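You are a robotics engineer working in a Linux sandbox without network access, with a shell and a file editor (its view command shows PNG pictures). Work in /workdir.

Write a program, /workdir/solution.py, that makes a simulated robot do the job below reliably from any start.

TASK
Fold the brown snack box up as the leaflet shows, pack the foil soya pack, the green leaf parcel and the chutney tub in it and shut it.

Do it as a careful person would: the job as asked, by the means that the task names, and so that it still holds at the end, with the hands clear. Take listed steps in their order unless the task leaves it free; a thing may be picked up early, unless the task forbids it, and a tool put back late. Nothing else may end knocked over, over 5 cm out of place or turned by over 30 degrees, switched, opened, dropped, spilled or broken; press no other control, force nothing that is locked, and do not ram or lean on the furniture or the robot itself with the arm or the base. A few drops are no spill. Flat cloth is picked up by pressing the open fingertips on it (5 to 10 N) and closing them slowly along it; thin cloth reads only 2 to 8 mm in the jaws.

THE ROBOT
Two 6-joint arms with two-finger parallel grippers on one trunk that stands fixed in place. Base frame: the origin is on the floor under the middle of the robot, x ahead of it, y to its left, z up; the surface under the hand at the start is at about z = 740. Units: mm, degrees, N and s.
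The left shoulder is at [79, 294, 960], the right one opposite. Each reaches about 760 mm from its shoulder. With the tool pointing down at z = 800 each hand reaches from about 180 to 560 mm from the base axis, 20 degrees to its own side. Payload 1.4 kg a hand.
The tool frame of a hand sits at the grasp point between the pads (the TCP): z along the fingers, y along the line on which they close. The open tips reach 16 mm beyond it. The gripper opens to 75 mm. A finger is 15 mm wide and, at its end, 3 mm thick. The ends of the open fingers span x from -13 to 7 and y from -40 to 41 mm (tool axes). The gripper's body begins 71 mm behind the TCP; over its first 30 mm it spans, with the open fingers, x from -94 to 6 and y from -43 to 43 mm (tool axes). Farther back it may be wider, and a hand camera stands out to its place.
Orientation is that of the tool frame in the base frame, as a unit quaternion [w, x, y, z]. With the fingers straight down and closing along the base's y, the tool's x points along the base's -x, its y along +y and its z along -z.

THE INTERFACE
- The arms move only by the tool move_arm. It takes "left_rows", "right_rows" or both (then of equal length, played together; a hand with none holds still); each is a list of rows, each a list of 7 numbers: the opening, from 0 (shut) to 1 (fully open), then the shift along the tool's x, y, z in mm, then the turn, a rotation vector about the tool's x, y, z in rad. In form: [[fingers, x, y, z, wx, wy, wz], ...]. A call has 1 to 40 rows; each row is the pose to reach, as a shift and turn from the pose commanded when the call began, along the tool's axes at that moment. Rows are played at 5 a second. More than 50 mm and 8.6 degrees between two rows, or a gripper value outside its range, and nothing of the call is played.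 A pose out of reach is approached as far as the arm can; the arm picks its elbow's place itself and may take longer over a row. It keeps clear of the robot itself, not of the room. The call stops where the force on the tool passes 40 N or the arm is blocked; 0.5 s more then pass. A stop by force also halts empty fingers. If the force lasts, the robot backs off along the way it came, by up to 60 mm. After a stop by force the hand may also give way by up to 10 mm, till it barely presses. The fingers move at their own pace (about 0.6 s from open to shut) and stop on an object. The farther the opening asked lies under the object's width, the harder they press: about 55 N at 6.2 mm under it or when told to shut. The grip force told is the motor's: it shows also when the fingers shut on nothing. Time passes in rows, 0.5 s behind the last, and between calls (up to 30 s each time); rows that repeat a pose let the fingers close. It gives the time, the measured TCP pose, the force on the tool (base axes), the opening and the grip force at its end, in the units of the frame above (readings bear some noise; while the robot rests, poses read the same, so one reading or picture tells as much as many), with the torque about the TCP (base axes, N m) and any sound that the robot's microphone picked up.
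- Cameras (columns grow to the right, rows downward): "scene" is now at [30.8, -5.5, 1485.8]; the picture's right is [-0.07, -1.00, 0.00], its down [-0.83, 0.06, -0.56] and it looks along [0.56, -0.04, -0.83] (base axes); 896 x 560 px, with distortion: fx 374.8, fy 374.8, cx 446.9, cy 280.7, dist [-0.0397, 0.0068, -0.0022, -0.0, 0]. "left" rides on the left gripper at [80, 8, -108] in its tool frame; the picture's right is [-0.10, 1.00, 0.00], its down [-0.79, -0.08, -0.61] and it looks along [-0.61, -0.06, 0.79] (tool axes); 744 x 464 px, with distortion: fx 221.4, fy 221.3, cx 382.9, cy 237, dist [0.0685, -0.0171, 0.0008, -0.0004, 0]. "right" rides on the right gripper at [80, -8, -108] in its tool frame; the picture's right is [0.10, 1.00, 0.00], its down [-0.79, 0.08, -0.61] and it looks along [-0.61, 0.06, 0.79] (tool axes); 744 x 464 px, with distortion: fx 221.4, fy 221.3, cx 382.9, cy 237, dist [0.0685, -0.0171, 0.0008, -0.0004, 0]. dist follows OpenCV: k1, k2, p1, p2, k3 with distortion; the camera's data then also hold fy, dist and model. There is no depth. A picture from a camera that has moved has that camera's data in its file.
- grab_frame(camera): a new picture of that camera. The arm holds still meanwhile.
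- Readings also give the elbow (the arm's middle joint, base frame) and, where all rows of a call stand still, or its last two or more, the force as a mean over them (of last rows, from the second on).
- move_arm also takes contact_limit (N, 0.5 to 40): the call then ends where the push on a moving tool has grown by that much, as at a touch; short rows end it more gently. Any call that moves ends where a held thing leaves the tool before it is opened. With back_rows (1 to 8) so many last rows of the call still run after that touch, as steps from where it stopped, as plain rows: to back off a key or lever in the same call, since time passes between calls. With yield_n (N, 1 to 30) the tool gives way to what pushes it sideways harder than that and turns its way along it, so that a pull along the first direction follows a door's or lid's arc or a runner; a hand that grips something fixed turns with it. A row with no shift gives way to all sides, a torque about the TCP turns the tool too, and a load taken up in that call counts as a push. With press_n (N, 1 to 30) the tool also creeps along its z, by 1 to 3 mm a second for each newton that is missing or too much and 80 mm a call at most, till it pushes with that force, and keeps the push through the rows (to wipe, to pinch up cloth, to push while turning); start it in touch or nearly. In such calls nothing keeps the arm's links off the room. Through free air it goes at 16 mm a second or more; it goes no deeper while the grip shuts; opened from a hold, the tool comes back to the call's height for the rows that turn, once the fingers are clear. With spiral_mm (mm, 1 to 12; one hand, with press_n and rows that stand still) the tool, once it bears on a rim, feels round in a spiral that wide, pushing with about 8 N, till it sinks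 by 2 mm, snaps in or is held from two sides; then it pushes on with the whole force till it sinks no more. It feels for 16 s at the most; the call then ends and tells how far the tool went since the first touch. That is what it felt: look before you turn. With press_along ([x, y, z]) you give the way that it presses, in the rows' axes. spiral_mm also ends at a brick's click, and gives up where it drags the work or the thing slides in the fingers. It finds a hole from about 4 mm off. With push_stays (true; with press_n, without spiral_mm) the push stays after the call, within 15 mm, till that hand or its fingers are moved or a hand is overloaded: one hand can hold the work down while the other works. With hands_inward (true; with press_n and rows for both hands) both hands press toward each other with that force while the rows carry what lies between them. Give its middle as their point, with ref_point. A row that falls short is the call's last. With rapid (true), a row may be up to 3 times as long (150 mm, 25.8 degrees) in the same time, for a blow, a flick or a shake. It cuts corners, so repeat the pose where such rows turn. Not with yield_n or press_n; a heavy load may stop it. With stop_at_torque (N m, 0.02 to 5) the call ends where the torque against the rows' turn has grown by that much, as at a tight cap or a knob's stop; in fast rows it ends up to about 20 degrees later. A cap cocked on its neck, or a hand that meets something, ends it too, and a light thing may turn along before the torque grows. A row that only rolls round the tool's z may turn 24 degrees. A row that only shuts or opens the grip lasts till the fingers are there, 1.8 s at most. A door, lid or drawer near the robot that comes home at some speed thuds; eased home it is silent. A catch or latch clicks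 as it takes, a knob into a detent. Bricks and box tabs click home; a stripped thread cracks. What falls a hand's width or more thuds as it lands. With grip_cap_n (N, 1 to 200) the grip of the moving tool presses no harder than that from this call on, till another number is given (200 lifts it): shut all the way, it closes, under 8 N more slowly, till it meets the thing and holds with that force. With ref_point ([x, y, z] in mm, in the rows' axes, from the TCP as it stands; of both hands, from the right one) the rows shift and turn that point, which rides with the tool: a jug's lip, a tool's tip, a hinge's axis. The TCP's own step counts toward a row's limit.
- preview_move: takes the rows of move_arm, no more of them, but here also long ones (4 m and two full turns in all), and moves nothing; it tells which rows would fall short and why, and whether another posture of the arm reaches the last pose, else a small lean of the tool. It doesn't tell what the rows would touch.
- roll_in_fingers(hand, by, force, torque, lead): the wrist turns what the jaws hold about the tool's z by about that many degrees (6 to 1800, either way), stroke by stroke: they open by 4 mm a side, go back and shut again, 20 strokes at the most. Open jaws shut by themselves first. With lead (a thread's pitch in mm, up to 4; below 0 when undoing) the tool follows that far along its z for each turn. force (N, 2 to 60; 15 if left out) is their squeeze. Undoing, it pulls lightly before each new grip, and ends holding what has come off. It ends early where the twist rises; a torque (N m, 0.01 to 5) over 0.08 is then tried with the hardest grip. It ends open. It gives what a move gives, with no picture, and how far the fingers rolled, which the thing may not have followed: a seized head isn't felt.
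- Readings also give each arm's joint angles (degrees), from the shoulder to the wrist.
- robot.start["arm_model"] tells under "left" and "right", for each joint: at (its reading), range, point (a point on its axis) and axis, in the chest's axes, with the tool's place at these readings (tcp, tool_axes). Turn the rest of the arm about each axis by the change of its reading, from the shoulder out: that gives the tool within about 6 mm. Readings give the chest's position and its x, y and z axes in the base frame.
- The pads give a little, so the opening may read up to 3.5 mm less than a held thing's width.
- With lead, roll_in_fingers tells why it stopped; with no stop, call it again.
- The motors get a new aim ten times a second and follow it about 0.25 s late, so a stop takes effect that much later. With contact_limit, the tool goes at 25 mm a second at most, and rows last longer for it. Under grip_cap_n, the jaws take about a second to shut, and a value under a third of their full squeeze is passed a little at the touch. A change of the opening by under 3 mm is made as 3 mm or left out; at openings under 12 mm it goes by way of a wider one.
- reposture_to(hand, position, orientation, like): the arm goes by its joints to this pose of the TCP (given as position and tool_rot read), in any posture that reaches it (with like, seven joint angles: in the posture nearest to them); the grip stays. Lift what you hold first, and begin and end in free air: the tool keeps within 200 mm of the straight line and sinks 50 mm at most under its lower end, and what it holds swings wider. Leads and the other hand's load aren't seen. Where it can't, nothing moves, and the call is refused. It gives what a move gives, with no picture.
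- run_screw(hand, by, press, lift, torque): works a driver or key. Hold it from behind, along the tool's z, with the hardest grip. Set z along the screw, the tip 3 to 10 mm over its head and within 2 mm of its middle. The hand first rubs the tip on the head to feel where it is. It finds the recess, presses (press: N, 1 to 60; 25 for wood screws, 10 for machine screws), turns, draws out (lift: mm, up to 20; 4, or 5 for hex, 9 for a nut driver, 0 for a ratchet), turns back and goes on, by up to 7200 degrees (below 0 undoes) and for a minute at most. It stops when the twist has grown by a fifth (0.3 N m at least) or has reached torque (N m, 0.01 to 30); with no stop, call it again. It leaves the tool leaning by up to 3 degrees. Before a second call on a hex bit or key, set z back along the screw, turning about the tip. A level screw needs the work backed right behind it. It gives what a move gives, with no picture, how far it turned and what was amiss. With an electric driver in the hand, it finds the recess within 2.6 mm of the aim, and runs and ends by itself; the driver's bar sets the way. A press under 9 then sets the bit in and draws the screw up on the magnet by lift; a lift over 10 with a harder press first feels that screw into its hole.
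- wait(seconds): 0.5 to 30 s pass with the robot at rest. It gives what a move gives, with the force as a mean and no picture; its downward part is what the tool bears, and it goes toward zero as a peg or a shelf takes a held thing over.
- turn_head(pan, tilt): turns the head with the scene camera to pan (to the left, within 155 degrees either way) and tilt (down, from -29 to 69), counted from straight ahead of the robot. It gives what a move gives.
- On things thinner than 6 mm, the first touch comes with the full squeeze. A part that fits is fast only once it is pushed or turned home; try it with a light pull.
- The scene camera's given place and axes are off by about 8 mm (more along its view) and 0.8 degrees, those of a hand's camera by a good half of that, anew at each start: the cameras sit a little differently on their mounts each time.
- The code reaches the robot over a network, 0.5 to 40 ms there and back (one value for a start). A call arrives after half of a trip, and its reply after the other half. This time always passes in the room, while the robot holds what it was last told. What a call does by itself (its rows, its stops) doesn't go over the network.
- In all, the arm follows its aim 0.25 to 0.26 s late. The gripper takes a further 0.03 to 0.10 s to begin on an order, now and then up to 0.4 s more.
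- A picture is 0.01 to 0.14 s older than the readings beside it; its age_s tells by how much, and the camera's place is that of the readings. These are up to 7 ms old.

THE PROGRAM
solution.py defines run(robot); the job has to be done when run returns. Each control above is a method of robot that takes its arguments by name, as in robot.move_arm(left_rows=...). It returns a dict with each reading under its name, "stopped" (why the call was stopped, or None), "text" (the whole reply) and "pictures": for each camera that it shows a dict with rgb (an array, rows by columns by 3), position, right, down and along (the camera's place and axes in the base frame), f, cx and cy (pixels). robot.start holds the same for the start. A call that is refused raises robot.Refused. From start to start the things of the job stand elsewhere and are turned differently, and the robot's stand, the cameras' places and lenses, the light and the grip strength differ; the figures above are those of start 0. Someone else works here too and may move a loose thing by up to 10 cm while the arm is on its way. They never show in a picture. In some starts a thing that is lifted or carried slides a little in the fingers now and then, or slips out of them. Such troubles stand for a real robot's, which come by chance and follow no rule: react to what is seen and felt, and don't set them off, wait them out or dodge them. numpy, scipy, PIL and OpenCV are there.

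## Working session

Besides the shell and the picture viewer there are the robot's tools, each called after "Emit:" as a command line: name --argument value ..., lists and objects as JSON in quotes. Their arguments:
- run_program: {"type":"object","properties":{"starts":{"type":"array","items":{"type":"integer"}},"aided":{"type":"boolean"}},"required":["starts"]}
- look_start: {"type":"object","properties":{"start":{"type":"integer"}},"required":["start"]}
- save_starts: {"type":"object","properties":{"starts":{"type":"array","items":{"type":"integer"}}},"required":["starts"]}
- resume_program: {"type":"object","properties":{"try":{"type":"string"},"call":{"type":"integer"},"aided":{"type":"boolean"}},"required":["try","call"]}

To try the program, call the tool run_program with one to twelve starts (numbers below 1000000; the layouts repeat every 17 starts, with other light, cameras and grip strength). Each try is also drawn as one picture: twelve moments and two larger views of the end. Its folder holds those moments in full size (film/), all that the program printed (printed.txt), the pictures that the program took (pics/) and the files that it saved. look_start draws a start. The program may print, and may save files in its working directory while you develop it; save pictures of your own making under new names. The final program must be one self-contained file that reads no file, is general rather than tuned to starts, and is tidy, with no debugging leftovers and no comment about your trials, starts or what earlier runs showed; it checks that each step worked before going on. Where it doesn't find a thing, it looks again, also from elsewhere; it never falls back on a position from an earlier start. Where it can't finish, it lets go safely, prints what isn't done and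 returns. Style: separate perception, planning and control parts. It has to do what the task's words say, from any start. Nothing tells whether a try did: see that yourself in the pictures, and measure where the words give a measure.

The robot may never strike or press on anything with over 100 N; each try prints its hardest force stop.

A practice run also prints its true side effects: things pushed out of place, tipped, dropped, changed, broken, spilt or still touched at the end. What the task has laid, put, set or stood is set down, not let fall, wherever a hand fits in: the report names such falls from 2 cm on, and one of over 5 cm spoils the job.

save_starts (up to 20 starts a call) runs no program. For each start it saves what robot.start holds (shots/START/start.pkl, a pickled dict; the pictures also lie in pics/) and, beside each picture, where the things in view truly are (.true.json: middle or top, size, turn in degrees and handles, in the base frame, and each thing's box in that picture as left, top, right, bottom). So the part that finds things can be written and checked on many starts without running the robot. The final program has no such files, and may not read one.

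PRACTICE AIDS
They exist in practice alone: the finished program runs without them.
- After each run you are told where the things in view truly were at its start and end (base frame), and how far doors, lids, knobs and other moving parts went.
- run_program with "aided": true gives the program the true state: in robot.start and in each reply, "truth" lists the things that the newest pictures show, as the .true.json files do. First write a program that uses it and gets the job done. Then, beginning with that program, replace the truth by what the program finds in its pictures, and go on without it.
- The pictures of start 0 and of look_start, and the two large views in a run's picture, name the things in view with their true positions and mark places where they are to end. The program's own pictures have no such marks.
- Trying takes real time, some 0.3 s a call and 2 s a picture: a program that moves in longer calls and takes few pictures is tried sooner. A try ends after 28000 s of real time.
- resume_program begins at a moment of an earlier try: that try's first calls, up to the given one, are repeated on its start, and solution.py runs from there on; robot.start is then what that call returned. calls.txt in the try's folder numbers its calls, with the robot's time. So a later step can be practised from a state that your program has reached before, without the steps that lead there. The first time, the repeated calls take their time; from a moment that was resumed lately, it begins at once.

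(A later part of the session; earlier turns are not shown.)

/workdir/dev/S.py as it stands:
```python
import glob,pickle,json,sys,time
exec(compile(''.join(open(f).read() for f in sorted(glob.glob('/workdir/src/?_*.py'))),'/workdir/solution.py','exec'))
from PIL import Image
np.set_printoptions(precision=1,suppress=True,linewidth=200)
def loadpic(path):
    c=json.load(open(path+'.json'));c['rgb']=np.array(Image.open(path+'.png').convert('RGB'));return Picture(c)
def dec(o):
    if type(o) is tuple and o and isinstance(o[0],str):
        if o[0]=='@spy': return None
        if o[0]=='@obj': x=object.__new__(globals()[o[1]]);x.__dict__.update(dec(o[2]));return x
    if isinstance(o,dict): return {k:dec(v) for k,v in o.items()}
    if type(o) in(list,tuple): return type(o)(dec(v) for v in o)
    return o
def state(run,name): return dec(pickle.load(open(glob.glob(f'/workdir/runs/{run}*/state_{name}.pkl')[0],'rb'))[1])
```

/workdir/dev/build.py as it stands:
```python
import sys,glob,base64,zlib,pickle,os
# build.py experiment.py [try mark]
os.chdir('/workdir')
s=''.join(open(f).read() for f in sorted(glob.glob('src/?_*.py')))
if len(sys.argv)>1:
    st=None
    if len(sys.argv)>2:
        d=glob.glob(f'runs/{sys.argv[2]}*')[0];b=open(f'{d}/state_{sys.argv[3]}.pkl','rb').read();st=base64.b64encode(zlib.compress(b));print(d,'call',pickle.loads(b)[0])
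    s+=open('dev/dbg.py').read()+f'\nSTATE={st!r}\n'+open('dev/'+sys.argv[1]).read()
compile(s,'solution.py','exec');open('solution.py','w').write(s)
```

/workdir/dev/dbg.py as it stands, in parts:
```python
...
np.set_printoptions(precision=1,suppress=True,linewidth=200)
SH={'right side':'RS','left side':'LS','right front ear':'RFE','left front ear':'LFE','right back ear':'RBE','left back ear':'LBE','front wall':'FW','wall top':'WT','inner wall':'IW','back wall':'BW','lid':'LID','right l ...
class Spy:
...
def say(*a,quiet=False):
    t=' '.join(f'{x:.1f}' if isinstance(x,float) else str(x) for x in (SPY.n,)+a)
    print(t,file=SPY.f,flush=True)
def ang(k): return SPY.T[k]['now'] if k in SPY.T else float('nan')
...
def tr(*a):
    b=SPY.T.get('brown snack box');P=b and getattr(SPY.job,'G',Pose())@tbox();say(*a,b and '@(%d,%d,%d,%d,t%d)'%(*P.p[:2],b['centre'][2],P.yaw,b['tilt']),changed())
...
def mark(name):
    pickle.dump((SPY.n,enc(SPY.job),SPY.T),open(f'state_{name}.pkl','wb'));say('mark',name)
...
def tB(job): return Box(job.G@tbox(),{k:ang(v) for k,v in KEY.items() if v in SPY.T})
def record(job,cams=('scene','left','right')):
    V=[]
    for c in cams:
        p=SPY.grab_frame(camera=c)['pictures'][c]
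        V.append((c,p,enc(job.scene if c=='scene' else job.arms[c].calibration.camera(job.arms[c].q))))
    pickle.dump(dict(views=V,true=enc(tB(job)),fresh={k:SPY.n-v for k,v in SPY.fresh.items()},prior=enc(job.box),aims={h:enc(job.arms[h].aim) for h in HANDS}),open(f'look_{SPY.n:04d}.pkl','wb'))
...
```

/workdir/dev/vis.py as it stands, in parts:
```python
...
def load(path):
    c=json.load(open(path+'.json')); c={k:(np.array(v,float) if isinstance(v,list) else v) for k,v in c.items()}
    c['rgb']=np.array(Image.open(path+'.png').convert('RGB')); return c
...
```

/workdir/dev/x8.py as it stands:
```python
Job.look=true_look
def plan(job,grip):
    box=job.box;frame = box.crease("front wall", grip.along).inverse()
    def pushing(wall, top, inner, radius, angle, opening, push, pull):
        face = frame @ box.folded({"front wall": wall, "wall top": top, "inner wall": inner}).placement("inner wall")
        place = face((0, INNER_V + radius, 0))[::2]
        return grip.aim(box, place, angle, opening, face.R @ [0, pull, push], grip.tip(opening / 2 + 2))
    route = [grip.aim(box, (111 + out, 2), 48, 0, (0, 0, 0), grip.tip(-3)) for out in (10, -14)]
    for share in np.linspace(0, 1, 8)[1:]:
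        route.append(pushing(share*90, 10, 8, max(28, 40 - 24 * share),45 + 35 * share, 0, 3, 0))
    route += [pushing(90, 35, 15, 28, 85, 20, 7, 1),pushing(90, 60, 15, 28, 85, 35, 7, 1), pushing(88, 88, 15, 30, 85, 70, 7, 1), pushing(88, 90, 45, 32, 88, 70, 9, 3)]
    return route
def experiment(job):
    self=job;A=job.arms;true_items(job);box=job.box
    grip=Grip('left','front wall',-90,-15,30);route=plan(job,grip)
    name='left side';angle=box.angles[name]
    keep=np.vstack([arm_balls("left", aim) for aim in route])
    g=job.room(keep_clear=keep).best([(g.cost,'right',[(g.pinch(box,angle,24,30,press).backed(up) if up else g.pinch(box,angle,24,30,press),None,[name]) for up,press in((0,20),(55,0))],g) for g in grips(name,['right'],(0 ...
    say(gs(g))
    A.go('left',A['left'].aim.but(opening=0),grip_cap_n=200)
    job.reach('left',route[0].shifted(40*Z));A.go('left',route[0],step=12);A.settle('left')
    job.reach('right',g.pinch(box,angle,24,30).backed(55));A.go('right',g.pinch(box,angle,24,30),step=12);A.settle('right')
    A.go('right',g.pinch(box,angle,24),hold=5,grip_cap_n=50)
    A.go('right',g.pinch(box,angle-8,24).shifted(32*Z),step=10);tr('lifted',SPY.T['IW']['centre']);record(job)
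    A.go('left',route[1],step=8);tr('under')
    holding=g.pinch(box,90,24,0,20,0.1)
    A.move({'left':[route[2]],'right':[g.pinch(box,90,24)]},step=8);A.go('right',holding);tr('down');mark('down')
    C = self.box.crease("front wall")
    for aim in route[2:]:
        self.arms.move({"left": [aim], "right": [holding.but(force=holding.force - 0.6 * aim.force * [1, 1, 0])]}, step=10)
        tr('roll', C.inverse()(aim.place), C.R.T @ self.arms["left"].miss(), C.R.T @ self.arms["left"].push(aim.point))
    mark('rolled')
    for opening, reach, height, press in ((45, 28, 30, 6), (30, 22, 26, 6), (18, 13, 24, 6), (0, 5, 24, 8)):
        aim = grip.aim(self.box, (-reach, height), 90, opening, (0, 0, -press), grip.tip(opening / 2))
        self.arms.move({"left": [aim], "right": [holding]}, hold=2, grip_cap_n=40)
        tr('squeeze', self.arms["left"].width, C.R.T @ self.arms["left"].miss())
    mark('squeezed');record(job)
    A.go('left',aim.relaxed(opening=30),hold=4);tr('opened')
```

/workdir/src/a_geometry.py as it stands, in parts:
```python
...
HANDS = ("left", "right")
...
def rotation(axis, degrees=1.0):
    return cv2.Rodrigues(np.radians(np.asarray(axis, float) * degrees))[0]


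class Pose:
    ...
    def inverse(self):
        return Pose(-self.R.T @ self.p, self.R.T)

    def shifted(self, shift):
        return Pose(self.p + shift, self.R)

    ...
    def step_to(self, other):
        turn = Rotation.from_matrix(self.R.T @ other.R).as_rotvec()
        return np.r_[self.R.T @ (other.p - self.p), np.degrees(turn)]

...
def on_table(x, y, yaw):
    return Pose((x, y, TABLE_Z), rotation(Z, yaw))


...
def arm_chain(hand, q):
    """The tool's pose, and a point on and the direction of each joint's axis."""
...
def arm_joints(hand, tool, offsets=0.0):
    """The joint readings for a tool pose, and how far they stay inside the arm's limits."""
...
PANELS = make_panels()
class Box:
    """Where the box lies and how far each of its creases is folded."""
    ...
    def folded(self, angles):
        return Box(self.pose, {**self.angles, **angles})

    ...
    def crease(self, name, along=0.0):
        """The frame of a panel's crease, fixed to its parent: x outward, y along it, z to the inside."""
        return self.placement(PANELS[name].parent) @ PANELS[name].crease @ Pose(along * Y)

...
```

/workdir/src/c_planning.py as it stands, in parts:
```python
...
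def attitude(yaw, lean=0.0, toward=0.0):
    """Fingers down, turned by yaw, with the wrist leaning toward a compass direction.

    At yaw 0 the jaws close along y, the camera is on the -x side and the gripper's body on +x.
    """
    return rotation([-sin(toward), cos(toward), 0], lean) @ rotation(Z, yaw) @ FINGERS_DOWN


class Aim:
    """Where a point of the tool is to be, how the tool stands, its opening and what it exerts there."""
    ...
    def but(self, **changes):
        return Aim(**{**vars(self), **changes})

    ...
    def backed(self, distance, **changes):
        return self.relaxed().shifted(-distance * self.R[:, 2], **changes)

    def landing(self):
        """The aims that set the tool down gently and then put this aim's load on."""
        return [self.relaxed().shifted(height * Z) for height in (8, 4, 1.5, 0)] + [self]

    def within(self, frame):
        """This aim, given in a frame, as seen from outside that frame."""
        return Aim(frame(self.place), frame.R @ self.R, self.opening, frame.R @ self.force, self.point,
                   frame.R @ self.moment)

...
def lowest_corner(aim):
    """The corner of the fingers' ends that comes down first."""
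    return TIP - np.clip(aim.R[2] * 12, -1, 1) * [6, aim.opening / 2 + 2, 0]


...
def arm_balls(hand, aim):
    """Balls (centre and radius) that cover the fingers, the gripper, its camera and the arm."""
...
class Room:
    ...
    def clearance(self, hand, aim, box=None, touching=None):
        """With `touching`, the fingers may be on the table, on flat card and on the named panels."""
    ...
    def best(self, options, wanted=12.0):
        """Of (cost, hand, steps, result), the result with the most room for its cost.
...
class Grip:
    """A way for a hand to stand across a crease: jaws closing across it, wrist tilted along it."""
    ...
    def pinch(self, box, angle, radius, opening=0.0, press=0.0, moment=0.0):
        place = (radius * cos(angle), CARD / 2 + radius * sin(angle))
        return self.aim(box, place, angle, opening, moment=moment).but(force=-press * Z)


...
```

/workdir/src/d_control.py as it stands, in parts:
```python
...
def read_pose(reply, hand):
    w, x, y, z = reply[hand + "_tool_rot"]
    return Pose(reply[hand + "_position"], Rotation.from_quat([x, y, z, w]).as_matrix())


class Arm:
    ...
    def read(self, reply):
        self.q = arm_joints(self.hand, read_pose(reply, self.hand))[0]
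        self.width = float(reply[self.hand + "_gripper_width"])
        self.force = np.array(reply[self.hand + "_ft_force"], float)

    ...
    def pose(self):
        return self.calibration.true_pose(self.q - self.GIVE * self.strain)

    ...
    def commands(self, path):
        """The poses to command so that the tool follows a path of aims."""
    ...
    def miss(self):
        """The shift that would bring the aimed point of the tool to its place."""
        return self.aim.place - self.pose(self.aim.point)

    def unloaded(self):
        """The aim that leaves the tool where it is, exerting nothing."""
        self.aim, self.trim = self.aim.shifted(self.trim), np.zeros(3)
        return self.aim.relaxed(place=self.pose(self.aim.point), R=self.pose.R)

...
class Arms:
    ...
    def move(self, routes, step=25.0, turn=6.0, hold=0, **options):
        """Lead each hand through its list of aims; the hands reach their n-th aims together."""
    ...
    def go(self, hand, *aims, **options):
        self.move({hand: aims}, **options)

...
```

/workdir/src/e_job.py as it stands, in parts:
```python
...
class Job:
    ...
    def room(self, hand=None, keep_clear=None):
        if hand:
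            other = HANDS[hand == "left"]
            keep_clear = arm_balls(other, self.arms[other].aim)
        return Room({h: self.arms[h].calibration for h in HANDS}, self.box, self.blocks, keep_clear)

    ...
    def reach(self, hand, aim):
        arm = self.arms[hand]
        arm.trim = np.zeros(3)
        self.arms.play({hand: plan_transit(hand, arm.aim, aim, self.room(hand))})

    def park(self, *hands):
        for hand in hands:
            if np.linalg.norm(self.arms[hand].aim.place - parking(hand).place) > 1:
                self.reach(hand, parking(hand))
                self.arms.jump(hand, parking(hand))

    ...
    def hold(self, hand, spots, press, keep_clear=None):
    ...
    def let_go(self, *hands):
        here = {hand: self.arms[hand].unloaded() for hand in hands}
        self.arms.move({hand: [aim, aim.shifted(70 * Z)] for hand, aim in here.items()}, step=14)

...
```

View /tmp/m.png

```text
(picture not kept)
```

View /tmp/m2.png

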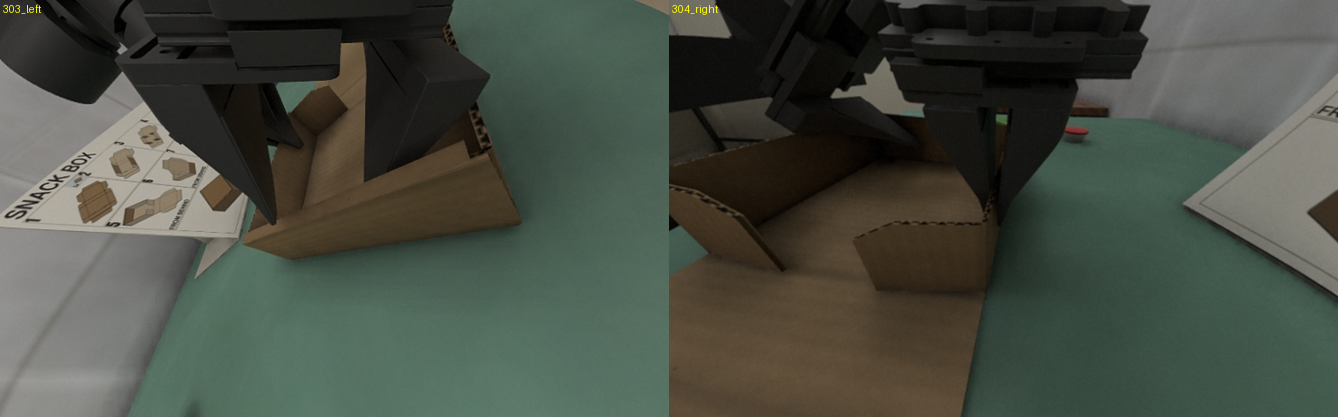

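```bash
cd /workdir/dev; cat > x6.py <<'E'
Job.look=true_look
def lock(box,tilt,turn,opening,height,push,press,along=-5):
    R=rotation(X,-tilt)@attitude(-90-turn)
    inner=np.array([6,-opening/2,16.]);outer=np.array([0,opening/2,16.])
    down=-press*Z
    return Aim((-8.5,along,height),R,opening,push*X+down,inner,np.cross(R@(outer-inner),down)/1000).within(box.crease('front wall'))
def route(box):
    return [lock(box,30,81,66,32,5,0),lock(box,30,81,60,29,5,0),lock(box,30,81,60,27,5,3)]
def experiment(job):
    self=job;A=job.arms;job.box=box=tB(job);C=box.crease('front wall')
    holding=A['right'].aim.but(force=-22*Z,opening=0);A.go('right',holding)
    for aim in route(box):
        self.arms.move({"left": [aim], "right": [holding.but(force=holding.force - 0.8 * aim.force * [1, 1, 0])]}, step=10)
        tr('turn', C.R.T @ self.arms["left"].miss())
    mark('turned');record(job)
    for p in (10,16,22,27,32):
        A.go('left',lock(box,30,81,60,27,9,p),hold=3);tr('press',p,C.R.T @ self.arms["left"].miss(),A['left'].force)
    record(job);mark('pressed')
    A.go('left',lock(box,30,81,60,30,5,0));A.move({'left':[lock(box,30,81,60,36,0,0).shifted(C.R@[-30,0,0])],'right':[holding]},step=10);tr('off')
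E
python - <<'E'
from S import *
exec(open('x6.py').read().replace('Job.look=true_look',''))
job=state('046','squeezed');box=job.box.folded({'front wall':90,'wall top':90,'inner wall':90})
for a in route(box)+[lock(box,30,81,58,27,9,35)]: print(round(job.room().clearance('left',a,None,['front wall','wall top','inner wall','left front ear','right front ear'])),round(job.room('left').clearance('left',a,None,list(PANELS))),arm_joints('left',a.tool)[0])
E
python build.py x6.py 047 end
```

```text
30 -29 [ 44.8  34.8 107.8  14.7 110.3 -41.3]
32 -25 [ 45.1  35.2 108.5  13.8 110.4 -41. ]
32 -24 [ 45.1  35.5 108.6  13.5 110.4 -41. ]
33 -23 [ 45.2  35.5 108.7  13.3 110.4 -40.8]
runs/047_start6 call 265
```

Emit:
resume_program --try "047_start6" --call 265 --aided true

```text
start 6: the program ran to its end; ended at 522 s after 10 calls; force stops 0; side effects: snack box roll is still touched; snack box inner is still touched; snack box left side is still touched; picture: runs/048_start6/film.png
truly, at the start (base frame, mm): brown snack box middle [414.0, -35.0, 741.0], turned 146.0 degrees; foil soya pack middle [343.0, 250.0, 750.0], turned 120.0 degrees; brown snack box inside top [413.0, -37.0, 743.0], turned 146.0 degrees; green leaf parcel middle [519.0, 263.0, 750.0], turned 127.0 degrees; chutney tub middle [639.0, 199.0, 750.0], turned -158.0 degrees; brown snack box right back ear middle [254.0, -69.0, 741.0], turned to 0.0 degrees (shut 90.0, open 0.0); brown snack box right side middle [321.0, 29.0, 741.0], turned to 0.0 degrees (shut 90.0, open 0.0); brown snack box back wall middle [347.0, -133.0, 741.0], turned to -0.0 degrees (shut 90.0, open 0.0); brown snack box right lid wing middle [197.0, -171.0, 741.0], turned to 0.0 degrees (shut 90.0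, open 0.0); brown snack box right front ear middle [387.0, 126.0, 741.0], turned to -0.0 degrees (shut 90.0, open 0.0); brown snack box lid middle [284.0, -226.0, 741.0], turned to -0.0 degrees (shut 90.0, open 0.0); brown snack box left back ear middle [441.0, -196.0, 741.0], turned to 0.0 degrees (shut 90.0, open 0.0); brown snack box front wall middle [481.0, 62.0, 741.0], turned to -0.0 degrees (shut 90.0, open 0.0); brown snack box left side middle [507.0, -99.0, 741.0], turned to -0.0 degrees (shut 90.0, open 0.0); brown snack box left lid wing middle [366.0, -287.0, 741.0], turned to 0.0 degrees (shut 90.0, open 0.0); brown snack box wall top middle [498.0, 87.0, 741.0], turned to -0.0 degrees (shut 90.0, open 0.0)
truly, at the end (base frame, mm): brown snack box middle [405.0, -17.0, 742.0], turned 168.0 degrees; foil soya pack middle [410.0, 276.0, 750.0], turned 120.0 degrees; brown snack box inside top [405.0, -19.0, 743.0], turned 168.0 degrees; chutney tub middle [639.0, 199.0, 750.0], turned -158.0 degrees; brown snack box wall top middle [423.0, 70.0, 796.0], turned to 70.2 degrees (shut 90.0, open 0.0); brown snack box inner wall middle [422.0, 64.0, 771.0], turned to 104.6 degrees (shut 90.0, open 0.0); brown snack box front wall middle [423.0, 73.0, 768.0], turned to 89.5 degrees (shut 90.0, open 0.0); brown snack box left back ear middle [442.0, -119.0, 767.0], turned to 82.4 degrees (shut 90.0, open 0.0); brown snack box left side middle [489.0, -35.0, 768.0], turned to 91.1 degrees (shut 90.0, open 0.0); brown snack box right front ear middle [366.0, 81.0, 769.0], turned to 89.7 degrees (shut 90.0, open 0.0); brown snack box back wall middle [381.0, -133.0, 741.0], turned to 0.0 degrees (shut 90.0, open 0.0); brown snack box right side middle [319.0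, 0.0, 768.0], turned to 88.2 degrees (shut 90.0, open 0.0); brown snack box right back ear middle [329.0, -95.0, 769.0], turned to 83.1 degrees (shut 90.0, open 0.0); brown snack box left lid wing middle [458.0, -268.0, 742.0], turned to 0.2 degrees (shut 90.0, open 0.0); brown snack box lid middle [358.0, -244.0, 742.0], turned to -0.0 degrees (shut 90.0, open 0.0); brown snack box right lid wing middle [257.0, -227.0, 742.0], turned to 0.1 degrees (shut 90.0, open 0.0)
truly, parts that move: brown snack box right back ear turns from 90 (shut) to 0 (open) degrees: 0 at the start, 0 to 83.2 on the way, 83.1 at the end; brown snack box right side turns from 90 (shut) to 0 (open) degrees: 0 at the start, 0 to 89.7 on the way, 88.2 at the end; brown snack box back wall turns from 90 (shut) to 0 (open) degrees: -0 at the start, -0 to 0.2 on the way, 0 at the end; brown snack box right lid wing turns from 90 (shut) to 0 (open) degrees: 0 at the start, 0 to 0.1 on the way, 0.1 at the end; brown snack box right front ear turns from 90 (shut) to 0 (open) degrees: -0 at the start, -0 to 89.8 on the way, 89.7 at the end; brown snack box lid turns from 90 (shut) to 0 (open) degrees: -0 at the start, -0 to -0 on the way, -0 at the end; brown snack box left back ear turns from 90 (shut) to 0 (open) degrees: 0 at the start, 0 to 82.4 on the way, 82.4 at the end; brown snack box front wall turns from 90 (shut) to 0 (open) degrees: -0 at the start, -0 to 90 on the way, 89.5 at the end
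```

```bash
bash /workdir/dev/L
```

```text
/workdir/runs/048_start6
267 turn [ -1.5 -17.8   4.2] @(409,-7,742,-10,t0) RS=88 LS=91 RFE=90 LFE=90 RBE=83 LBE=82 FW=90 WT=70 IW=104
268 turn [ -1.9 -11.9  -1.2] @(409,-7,741,-10,t0) 
269 turn [ -2.3 -11.6  -3.5] @(409,-7,741,-10,t0) 
269 mark turned
273 press 10 [ -4.6 -11.8  -3.5] [-6.1 -9.6 18.9] @(409,-7,741,-10,t0) 
274 press 16 [ -6.1 -12.6  -0.7] [-5.8 -8.6 23.5] @(409,-7,741,-10,t0) 
275 ! stopped stopped in row 5 (left hand): the arm was blocked (hand on the other arm); the commanded pose is now the measured one
275 Stopped('stopped in row 5 (left hand): the arm was blocked (hand on the other arm); the commanded pose is now the measured one') ["experiment:A.go('left',lock(box,30,81,60,27,9,p),hold=3);tr('press',p,C", 'go:self.move({hand: aims}, **options)', 'move:self.play({hand: path[1:] + path[-1:] * hold for hand, path ', 'play:raise (Slipped if slipped else Stopped)(trouble)']
275 end @(410,-6,742,-11,t0) 
275 mark end
```

```bash
cd /workdir/dev; cat > x6.py <<'E'
Job.look=true_look
def lock(box,tilt,turn,opening,height,push,press,along=10):
    R=rotation(X,-tilt)@attitude(-90-turn)
    inner=np.array([6,-opening/2,16.]);outer=np.array([0,opening/2,16.])
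    down=-press*Z
    return Aim((-8.5,along,height),R,opening,push*X+down,inner,np.cross(R@(outer-inner),down)/1000).within(box.crease('front wall'))
def route(box):
    return [lock(box,25,0,30,22,4,0,20),lock(box,30,0,60,28,6,0),lock(box,32,30,75,29,8,0),lock(box,32,60,75,30,10,0),lock(box,32,81,70,30,12,0),lock(box,30,81,62,30,14,0),lock(box,30,81,62,26,14,2)]
def experiment(job):
    self=job;A=job.arms;job.box=box=tB(job);C=box.crease('front wall')
    a=A['right'].unloaded().but(opening=30);A.go('right',a,a,a,a.backed(60),step=14)
    job.hold('right',[(0,-50),(0,-65)],28,np.vstack([arm_balls("left", aim) for aim in route(box)]));tr('held');mark('held')
    job.box=box=tB(job);C=box.crease('front wall')
    holding=A['right'].aim
    for aim in route(box):
        self.arms.move({"left": [aim], "right": [holding.but(force=holding.force - 0.6 * aim.force * [1, 1, 0])]}, step=10)
        tr('turn', C.R.T @ self.arms["left"].miss(),ang('FW'),ang('WT'),ang('IW'))
    mark('turned');record(job)
    for p in (8,14,20,26,31):
        A.go('left',lock(box,30,81,62,26,14,p),hold=3);tr('press',p,C.R.T @ self.arms["left"].miss(),A['left'].force,ang('FW'),ang('WT'),ang('IW'))
    record(job);mark('pressed')
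    A.go('left',lock(box,30,81,60,30,5,0));A.move({'left':[lock(box,30,81,60,36,0,0).shifted(C.R@[-20,0,0])],'right':[holding]},step=10);tr('off')
E
python - <<'E'
from S import *
exec(open('x6.py').read().replace('Job.look=true_look',''))
job=state('046','squeezed');box=job.box.folded({'front wall':90,'wall top':90,'inner wall':90})
class FA:
    def __getitem__(s,h): return job0[h]
    def go(s,h,*a,**k): print('go',a[-1].place,a[-1].R[:,2])
job0=job.arms;job.arms=FA();job.reach=lambda *a:0;job.box=box
job.hold('right',[(0,-50),(0,-65)],28,np.vstack([arm_balls("left", aim) for aim in route(box)]))
E
python build.py x6.py 046 squeezed
```

```text
go [389.8 -83.5 743. ] [-0.3  0.6 -0.8]
runs/046_start6 call 252
```

Emit:
resume_program --try "046_start6" --call 252 --aided true

```text
start 6: the program ran to its end; ended at 521 s after 17 calls; force stops 0; side effects: snack box is still touched; snack box roll is still touched; snack box inner is still touched; picture: runs/049_start6/film.png
truly, at the start (base frame, mm): brown snack box middle [414.0, -35.0, 741.0], turned 146.0 degrees; foil soya pack middle [343.0, 250.0, 750.0], turned 120.0 degrees; brown snack box inside top [413.0, -37.0, 743.0], turned 146.0 degrees; green leaf parcel middle [519.0, 263.0, 750.0], turned 127.0 degrees; chutney tub middle [639.0, 199.0, 750.0], turned -158.0 degrees; brown snack box right back ear middle [254.0, -69.0, 741.0], turned to 0.0 degrees (shut 90.0, open 0.0); brown snack box right side middle [321.0, 29.0, 741.0], turned to 0.0 degrees (shut 90.0, open 0.0); brown snack box back wall middle [347.0, -133.0, 741.0], turned to -0.0 degrees (shut 90.0, open 0.0); brown snack box right lid wing middle [197.0, -171.0, 741.0], turned to 0.0 degrees (shut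 90.0, open 0.0); brown snack box right front ear middle [387.0, 126.0, 741.0], turned to -0.0 degrees (shut 90.0, open 0.0); brown snack box lid middle [284.0, -226.0, 741.0], turned to -0.0 degrees (shut 90.0, open 0.0); brown snack box left back ear middle [441.0, -196.0, 741.0], turned to 0.0 degrees (shut 90.0, open 0.0); brown snack box front wall middle [481.0, 62.0, 741.0], turned to -0.0 degrees (shut 90.0, open 0.0); brown snack box left side middle [507.0, -99.0, 741.0], turned to -0.0 degrees (shut 90.0, open 0.0); brown snack box left lid wing middle [366.0, -287.0, 741.0], turned to 0.0 degrees (shut 90.0, open 0.0); brown snack box wall top middle [498.0, 87.0, 741.0], turned to -0.0 degrees (shut 90.0, open 0.0)
truly, at the end (base frame, mm): brown snack box middle [394.0, -24.0, 741.0], turned 171.0 degrees; foil soya pack middle [410.0, 276.0, 750.0], turned 120.0 degrees; brown snack box inside top [394.0, -26.0, 743.0], turned 171.0 degrees; chutney tub middle [639.0, 199.0, 750.0], turned -158.0 degrees; brown snack box wall top middle [408.0, 64.0, 795.0], turned to 82.2 degrees (shut 90.0, open 0.0); brown snack box inner wall middle [407.0, 60.0, 769.0], turned to 97.0 degrees (shut 90.0, open 0.0); brown snack box front wall middle [408.0, 67.0, 768.0], turned to 89.5 degrees (shut 90.0, open 0.0); brown snack box back wall middle [375.0, -141.0, 741.0], turned to 0.0 degrees (shut 90.0, open 0.0); brown snack box right back ear middle [323.0, -105.0, 768.0], turned to 83.0 degrees (shut 90.0, open 0.0); brown snack box left back ear middle [436.0, -124.0, 768.0], turned to 81.5 degrees (shut 90.0, open 0.0); brown snack box right side middle [308.0, -10.0, 768.0], turned to 89.5 degrees (shut 90.0, open 0.0); brown snack box left side middle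 [479.0, -37.0, 768.0], turned to 90.5 degrees (shut 90.0, open 0.0); brown snack box lid middle [358.0, -252.0, 742.0], turned to -0.0 degrees (shut 90.0, open 0.0); brown snack box right lid wing middle [255.0, -240.0, 742.0], turned to 0.0 degrees (shut 90.0, open 0.0); brown snack box left lid wing middle [458.0, -272.0, 742.0], turned to 0.1 degrees (shut 90.0, open 0.0); brown snack box lid flap middle [341.0, -359.0, 742.0], turned to 0.0 degrees (shut 90.0, open 0.0)
truly, parts that move: brown snack box right back ear turns from 90 (shut) to 0 (open) degrees: 0 at the start, 0 to 83.2 on the way, 83 at the end; brown snack box right side turns from 90 (shut) to 0 (open) degrees: 0 at the start, 0 to 89.7 on the way, 89.5 at the end; brown snack box back wall turns from 90 (shut) to 0 (open) degrees: -0 at the start, -0.2 to 0.1 on the way, 0 at the end; brown snack box right lid wing turns from 90 (shut) to 0 (open) degrees: 0 at the start, 0 to 0 on the way, 0 at the end; brown snack box right front ear turns from 90 (shut) to 0 (open) degrees: -0 at the start, -0 to 89.6 on the way, 89.6 at the end; brown snack box lid turns from 90 (shut) to 0 (open) degrees: -0 at the start, -0.2 to -0 on the way, -0 at the end; brown snack box left back ear turns from 90 (shut) to 0 (open) degrees: 0 at the start, 0 to 82.4 on the way, 81.5 at the end; brown snack box front wall turns from 90 (shut) to 0 (open) degrees: -0 at the start, -0 to 90 on the way, 89.5 at the end
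```

```bash
bash /workdir/dev/L
```

```text
/workdir/runs/049_start6
255 held @(392,-22,741,-2,t0) RS=90 LS=91 RFE=90 LFE=90 RBE=83 LBE=82 FW=90 WT=70 IW=110
255 mark held
256 turn [ -0.3 -11.8   7.2] 89.9 69.4 109.1 @(392,-22,741,-2,t0) 
257 turn [ -1.6 -18.1  11.9] 90.0 70.0 110.0 @(392,-22,741,-2,t0) 
258 turn [ -1.2 -15.6  10.1] 89.9 71.2 108.9 @(393,-21,741,-3,t0) 
259 turn [ -0.7 -14.7  11.2] 89.9 71.2 108.9 @(393,-21,741,-3,t0) 
260 turn [-4.9 -4.7  8.1] 90.0 70.7 109.4 @(397,-18,742,-5,t0) 
261 turn [-6.9  1.9  3.2] 89.9 71.3 108.8 @(399,-17,741,-7,t0) 
262 turn [-7.1  1.9 -1.4] 89.9 71.4 108.7 @(399,-17,741,-7,t0) 
262 mark turned
266 press 8 [-9.7  1.1 -1.1] [ -4.6 -11.1   9.4] 89.9 73.1 107.1 @(399,-17,741,-7,t0) WT=73 IW=107
267 press 14 [-10.5   1.9  -1.6] [ -1.6 -13.   13.8] 89.7 78.9 101.5 @(399,-16,741,-7,t0) WT=79 IW=102
268 ! heard click, click
268 press 20 [-11.9   1.8   0.2] [ -1.3 -13.9  20.8] 89.6 80.8 99.6 @(399,-16,741,-7,t0) WT=81 IW=100
269 ! stopped stopped in row 5 (left hand): the arm was blocked (hand on something outside); the commanded pose is now the measured one
269 Stopped('stopped in row 5 (left hand): the arm was blocked (hand on something outside); the commanded pose is now the measured one') ["experiment:A.go('left',lock(box,30,81,62,26,14,p),hold=3);tr('press',p,", 'go:self.move({hand: aims}, **options)', 'move:self.play({hand: path[1:] + path[-1:] * hold for hand, path ', 'play:raise (Slipped if slipped else Stopped)(trouble)']
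269 end @(399,-13,741,-8,t0) IW=97
269 mark end
```

```bash
cd /workdir/dev; cp x6.py x9.py; python - <<'E'
from S import *
exec(open('x6.py').read().replace('Job.look=true_look',''))
def err(run,st,aims,calls,h='left'):
    job=state(run,st);arm=job.arms[h]
    L={n:r for n,k,r in pickle.load(open(glob.glob(f'/workdir/runs/{run}*/log.pkl')[0],'rb'))}
    for a,n in zip(aims(job.box),calls):
        c=arm.commands([a])[0];m=read_pose(L[n],h);s=m.step_to(c)
        print(run,n,'pos',np.linalg.norm(s[:3]).round(),'rot',np.linalg.norm(s[3:]).round(1),arm_joints(h,c)[0]-arm_joints(h,m)[0],L[n][h+'_ft_force'],L[n][h+'_ft_torque'])
err('049','turned',lambda b:[lock(b,30,81,62,26,14,p) for p in (8,14,20,26)],[266,267,268,268])
err('047','turned',lambda b:[lock(b,45,81,58,16,9,p,5) for p in (10,17,24)],[263,264,264])
err('048','turned',lambda b:[lock(b,30,81,60,27,9,p,-5) for p in (10,16,22)],[273,274,274])
j=state('049','turned');arm=j.arms['right'];m=arm_chain('right',arm.q)[0];s=m.step_to(arm.command);print(np.linalg.norm(s[:3]),np.linalg.norm(s[3:]),arm.strain)
E
grep -n "blocked" /workdir/runs/049_start6/calls.txt | head -3; grep -l blocked /workdir/runs/*/log.txt
```

```text
049 266 pos 109.0 rot 25.4 [-3.2  4.5  3.8 15.2  4.4 -3.8] [-4.6, -11.1, 9.4] [-0.6, -0.83, 0.37]
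049 267 pos 132.0 rot 29.3 [-3.2  6.   5.3 16.9  0.4 -3. ] [-1.6, -13.0, 13.8] [-0.49, -1.02, 0.34]
049 268 pos 155.0 rot 33.9 [-3.2  7.5  6.4 19.1 -3.3 -2.1] [-1.3, -13.9, 20.8] [-0.5, -1.03, 0.33]
049 268 pos 182.0 rot 39.5 [-3.2  9.4  7.5 21.5 -7.1 -1.3] [-1.3, -13.9, 20.8] [-0.5, -1.03, 0.33]
047 263 pos 107.0 rot 20.5 [-1.7  5.8  4.2 11.  -1.3  1.3] [-2.1, -7.6, 19.4] [-0.32, 1.15, 0.29]
047 264 pos 140.0 rot 26.4 [-1.4  7.4  5.8 13.8 -5.2  2.7] [0.8, -7.9, 26.3] [-0.18, 1.78, 0.65]
047 264 pos 179.0 rot 34.5 [ -1.5   9.5   7.1  17.8 -10.3   4.1] [0.8, -7.9, 26.3] [-0.18, 1.78, 0.65]
048 273 pos 101.0 rot 17.8 [-3.3  5.4  4.4  7.6  2.1  1. ] [-6.1, -9.6, 18.9] [-0.37, -0.47, -0.23]
048 274 pos 128.0 rot 23.1 [-3.4  6.8  5.7 10.5 -1.4  1.9] [-5.8, -8.6, 23.5] [-0.46, -0.85, -0.31]
048 274 pos 160.0 rot 29.8 [-3.4  8.8  7.  13.6 -4.8  2.7] [-5.8, -8.6, 23.5] [-0.46, -0.85, -0.31]
129.02027123986383 27.03591273612806 [-1.8  6.8  4.2  4.  20.2  1.2]
/workdir/runs/018_start16/log.txt
/workdir/runs/047_start6/log.txt
/workdir/runs/048_start6/log.txt
/workdir/runs/049_start6/log.txt
```

```bash
cd /workdir/dev; grep -B2 blocked ../runs/018_start16/log.txt | cut -c1-250 | head; cat > x6.py <<'E'
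Job.look=true_look
def experiment(job):
    A=job.arms;job.box=box=tB(job);C=box.crease('front wall')
    a=A['left'].unloaded();A.go('left',a.shifted(C.R@[-4,0,8]),a.shifted(C.R@[-15,0,15]),a.shifted(C.R@[-15,0,70]),step=10)
    job.let_go('right');job.park('left','right');job.look();mark('locked')
    for h,(u,v),att in (('left',(0,50),attitude(180)),('left',(0,-20),attitude(0)),('left',(0,20),attitude(-60,40,120)),('right',(0,-230),attitude(60,45,-120))):
        job.box=tB(job)
        aim=Aim(job.box.pose((u,v,3)),att,40);aim=aim.but(point=lowest_corner(aim))
        if job.room(h).clearance(h,aim.but(force=-36*Z),None,())<0: say('skip');continue
        job.park(HANDS[h=='left']);job.reach(h,aim.shifted(70*Z));A.go(h,*aim.but(force=-20*Z).landing(),step=14)
        try:
            for p in (24,27,30,32,34,36,38):
                A.go(h,aim.but(force=-p*Z),hold=4);arm=A[h];s=arm_chain(h,arm.q)[0].step_to(arm.command)
                last=(h,p,np.linalg.norm(s[:3]),np.linalg.norm(s[3:]),arm.strain,arm.force)
        except Stopped: pass
        say(*last);job.let_go(h)
E
python build.py x6.py 049 end
```

```text
152 96.3 [-10.1  -2.8  -1.2] [  800.  -2606.7   111.9] 0 lean 3.5 miss [ 7.5 -1.1 15.4] w 2.0 Fz 1.3 LS=93 [290.0, -154.0]
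153 115.9 [-13.5  -5.6  -4.6] [ 1563.1 -4020.3   725.8] 0 lean 18.5 miss [22.8  2.8 13.6] w 2.4 Fz 8.7 LS=106 [270.0, -161.0]
154 ! stopped stopped in row 7 (right hand): the arm was blocked; the commanded pose is now the measured one
154 ! stops so far 1
154 ! stopped in row 7 (right hand) the arm was blocked; the commanded pose is now the measured one
--
  File "solution.py", line 679, in play
    raise Stopped(trouble)
<run_path>.Stopped: stopped in row 7 (right hand): the arm was blocked; the commanded pose is now the measured one
runs/049_start6 call 269
```

Emit:
resume_program --try "049_start6" --call 269 --aided true

```text
start 6: the program ran to its end; ended at 570 s after 25 calls; force stops 1, the hardest at 40 N; side effects: none; picture: runs/050_start6/film.png
truly, at the start (base frame, mm): brown snack box middle [414.0, -35.0, 741.0], turned 146.0 degrees; foil soya pack middle [343.0, 250.0, 750.0], turned 120.0 degrees; brown snack box inside top [413.0, -37.0, 743.0], turned 146.0 degrees; green leaf parcel middle [519.0, 263.0, 750.0], turned 127.0 degrees; chutney tub middle [639.0, 199.0, 750.0], turned -158.0 degrees; brown snack box right back ear middle [254.0, -69.0, 741.0], turned to 0.0 degrees (shut 90.0, open 0.0); brown snack box right side middle [321.0, 29.0, 741.0], turned to 0.0 degrees (shut 90.0, open 0.0); brown snack box back wall middle [347.0, -133.0, 741.0], turned to -0.0 degrees (shut 90.0, open 0.0); brown snack box right lid wing middle [197.0, -171.0, 741.0], turned to 0.0 degrees (shut 90.0, open 0.0); brown snack box right front ear middle [387.0, 126.0, 741.0], turned to -0.0 degrees (shut 90.0, open 0.0); brown snack box lid middle [284.0, -226.0, 741.0], turned to -0.0 degrees (shut 90.0, open 0.0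); brown snack box left back ear middle [441.0, -196.0, 741.0], turned to 0.0 degrees (shut 90.0, open 0.0); brown snack box front wall middle [481.0, 62.0, 741.0], turned to -0.0 degrees (shut 90.0, open 0.0); brown snack box left side middle [507.0, -99.0, 741.0], turned to -0.0 degrees (shut 90.0, open 0.0); brown snack box left lid wing middle [366.0, -287.0, 741.0], turned to 0.0 degrees (shut 90.0, open 0.0); brown snack box wall top middle [498.0, 87.0, 741.0], turned to -0.0 degrees (shut 90.0, open 0.0)
truly, at the end (base frame, mm): brown snack box middle [395.0, -27.0, 742.0], turned 171.0 degrees; foil soya pack middle [410.0, 276.0, 750.0], turned 120.0 degrees; brown snack box inside top [395.0, -28.0, 743.0], turned 171.0 degrees; green leaf parcel middle [519.0, 263.0, 750.0], turned 127.0 degrees; chutney tub middle [639.0, 199.0, 750.0], turned -158.0 degrees; brown snack box wall top middle [409.0, 61.0, 795.0], turned to 82.1 degrees (shut 90.0, open 0.0); brown snack box inner wall middle [409.0, 57.0, 769.0], turned to 97.1 degrees (shut 90.0, open 0.0); brown snack box front wall middle [410.0, 64.0, 768.0], turned to 89.5 degrees (shut 90.0, open 0.0); brown snack box right front ear middle [352.0, 69.0, 768.0], turned to 89.6 degrees (shut 90.0, open 0.0); brown snack box right side middle [310.0, -13.0, 768.0], turned to 89.5 degrees (shut 90.0, open 0.0); brown snack box left side middle [481.0, -40.0, 768.0], turned to 90.5 degrees (shut 90.0, open 0.0); brown snack box right back ear middle [324.0, -109.0, 768.0], turned to 83.0 degrees (shut 90.0, open 0.0); brown snack box left back ear middle [438.0, -128.0, 768.0], turned to 79.0 degrees (shut 90.0, open 0.0); brown snack box back wall middle [377.0, -144.0, 742.0], turned to -0.0 degrees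 (shut 90.0, open 0.0); brown snack box lid middle [360.0, -255.0, 741.0], turned to 0.0 degrees (shut 90.0, open 0.0); brown snack box lid flap middle [343.0, -362.0, 742.0], turned to 0.0 degrees (shut 90.0, open 0.0)
truly, parts that move: brown snack box right back ear turns from 90 (shut) to 0 (open) degrees: 0 at the start, 0 to 83.2 on the way, 83 at the end; brown snack box right side turns from 90 (shut) to 0 (open) degrees: 0 at the start, 0 to 89.7 on the way, 89.5 at the end; brown snack box back wall turns from 90 (shut) to 0 (open) degrees: -0 at the start, -0.2 to 0.1 on the way, -0 at the end; brown snack box right lid wing turns from 90 (shut) to 0 (open) degrees: 0 at the start, 0 to 0 on the way, 0 at the end; brown snack box right front ear turns from 90 (shut) to 0 (open) degrees: -0 at the start, -0 to 89.6 on the way, 89.6 at the end; brown snack box lid turns from 90 (shut) to 0 (open) degrees: -0 at the start, -0.2 to -0 on the way, 0 at the end; brown snack box left back ear turns from 90 (shut) to 0 (open) degrees: 0 at the start, 0 to 82.4 on the way, 79 at the end; brown snack box front wall turns from 90 (shut) to 0 (open) degrees: -0 at the start, -0 to 90 on the way, 89.5 at the end
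```

```bash
bash /workdir/dev/L
```

```text
/workdir/runs/050_start6
276 look @(399,-14,742,-8,t0) RS=90 LS=90 RFE=90 LFE=90 RBE=83 LBE=79 FW=90 WT=82 IW=97
276 mark locked
276 skip
284 ! stopped stopped in row 5 (left hand): the arm was blocked (hand on something outside); the commanded pose is now the measured one
284 left 34 125.7 8.2 [  0.   10.8   4.3 -12.1   6.5   0.3] [-3.3  4.  37. ]
293 ! stopped stopped in row 3 (left hand): the force on the tool passed its limit at 40 N (the readings are from after the stop); the commanded pose is now the measured one
293 left 30 185.4 34.0 [ 0.   9.4  4.9 17.3  3.6  0.2] [-2.6  2.  36.9]
294 skip
294 end @(400,-16,742,-8,t0) 
294 mark end
```

```bash
cd /workdir/dev; cat > t6.py <<'E'
from S import *
j=state('050','locked');R=j.room();R.blocks=[]
def plan(box,name,hands,peaks=(158,152,146,135,120),leans=(0,)):
    rest=box.angles[name];touching=[name]
    bw=box.angles['back wall'];options=[]
    lo,hi=np.sort(PANELS[name].crease.inverse()(PANELS[name].corners)[PANELS[name].crease.inverse()(PANELS[name].corners)[:,0]>40][:,1])
    for hand in hands:
      for tilt in range(-90,91,15):
        for yaw in (90,-90):
          for along in ({(lo+hi)/2,lo+8,hi-8} if abs(tilt)<40 else {lo+8 if tilt>0 else hi-8}):
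            g=Grip(hand,name,yaw,tilt,along)
            if R.clearance(hand,g.pinch(box,rest,36,40).backed(50),box,touching)<0 or R.clearance(hand,g.pinch(box,rest,36),box,touching)<0: continue
            for peak in peaks:
              for d in leans:
                def steps(g=g,peak=peak,d=d):
                    for s in (1,.75,.5,.25):
                        b=box.folded({name:rest+s*(peak-rest),'back wall':bw+s*d});yield g.pinch(b,rest+s*(peak-rest),36),b,touching
                options.append(((160-peak)*3+abs(d)/10,hand,steps(),(g,peak,d)))
    return R.best(options,6)
if __name__=='__main__':
  A={**j.box.angles,'back wall':52}
  for th in(-30,0,30,60,90):
    print('th',th)
    for x in(460,400,340):
        row=[]
        for y in(100,0,-100):
            b=Box(on_table(x,y,th),A);s=[]
            for n in('right wing','left wing','flap'):
                p=plan(b,n,HANDS,leans=(0,-30,30));s.append('   .       ' if p is None else '%s%d t%3d%+2d'%(p[0].hand[0],p[1],p[0].tilt,p[2]/10))
            row.append(' '.join(s))
        print(x,' | '.join(row),flush=True)
E
time python t6.py
```

```text
th -30
460 r135 t-90+0 r146 t 75+0 l120 t 45+0 | r135 t-90+0 r146 t 75+0 r120 t 30-3 |    .        r135 t 90+3 r135 t 30-3
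400    .        r152 t 60+0 r120 t 30-3 |    .        r146 t 75+0 r120 t 15-3 |    .        r135 t 90+3 r146 t 30-3
340    .        r152 t 60+0    .        |    .        r146 t 75+0 r120 t  0-3 |    .        r146 t 75+3 r146 t 15-3
th 0
460    .           .        r152 t 45-3 |    .           .        r152 t 30-3 |    .           .        r152 t 30-3
400    .        r135 t 90+0 r135 t 30-3 |    .           .        r152 t 30-3 |    .           .        r152 t 30-3
340    .        r135 t 90+0 r135 t 30-3 |    .        r135 t 90+3 r152 t 30-3 |    .           .        r152 t 30-3
th 30
460    .           .        r152 t 30-3 |    .           .        r135 t 45-3 |    .           .        r135 t 45-3
400    .           .        r152 t 30-3 |    .           .        r152 t 30-3 | r120 t-30+0    .        r120 t 45-3
340    .           .        r152 t 15-3 |    .           .        r152 t 30-3 | r120 t-45+0    .        r120 t 45-3
th 60
460    .           .        r146 t 75-3 |    .           .        r146 t 75-3 | r120 t-15+0    .        r135 t 90+0
400    .           .        r135 t 60-3 | r120 t-30+3    .        r135 t 75-3 | r120 t-15+0    .           .       
340    .           .        r135 t 45-3 | r120 t-30+0    .        r120 t 60-3 | r120 t-30+0    .           .       
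th 90
460    .           .           .        |    .           .           .        |    .           .           .       
400    .           .           .        |    .           .           .        |    .           .           .       
340 r120 t-15+3    .        r135 t 90+0 |    .           .           .        |    .           .        l135 t-90+0
real	0m4.305s
user	0m4.429s
sys	0m0.052s
```

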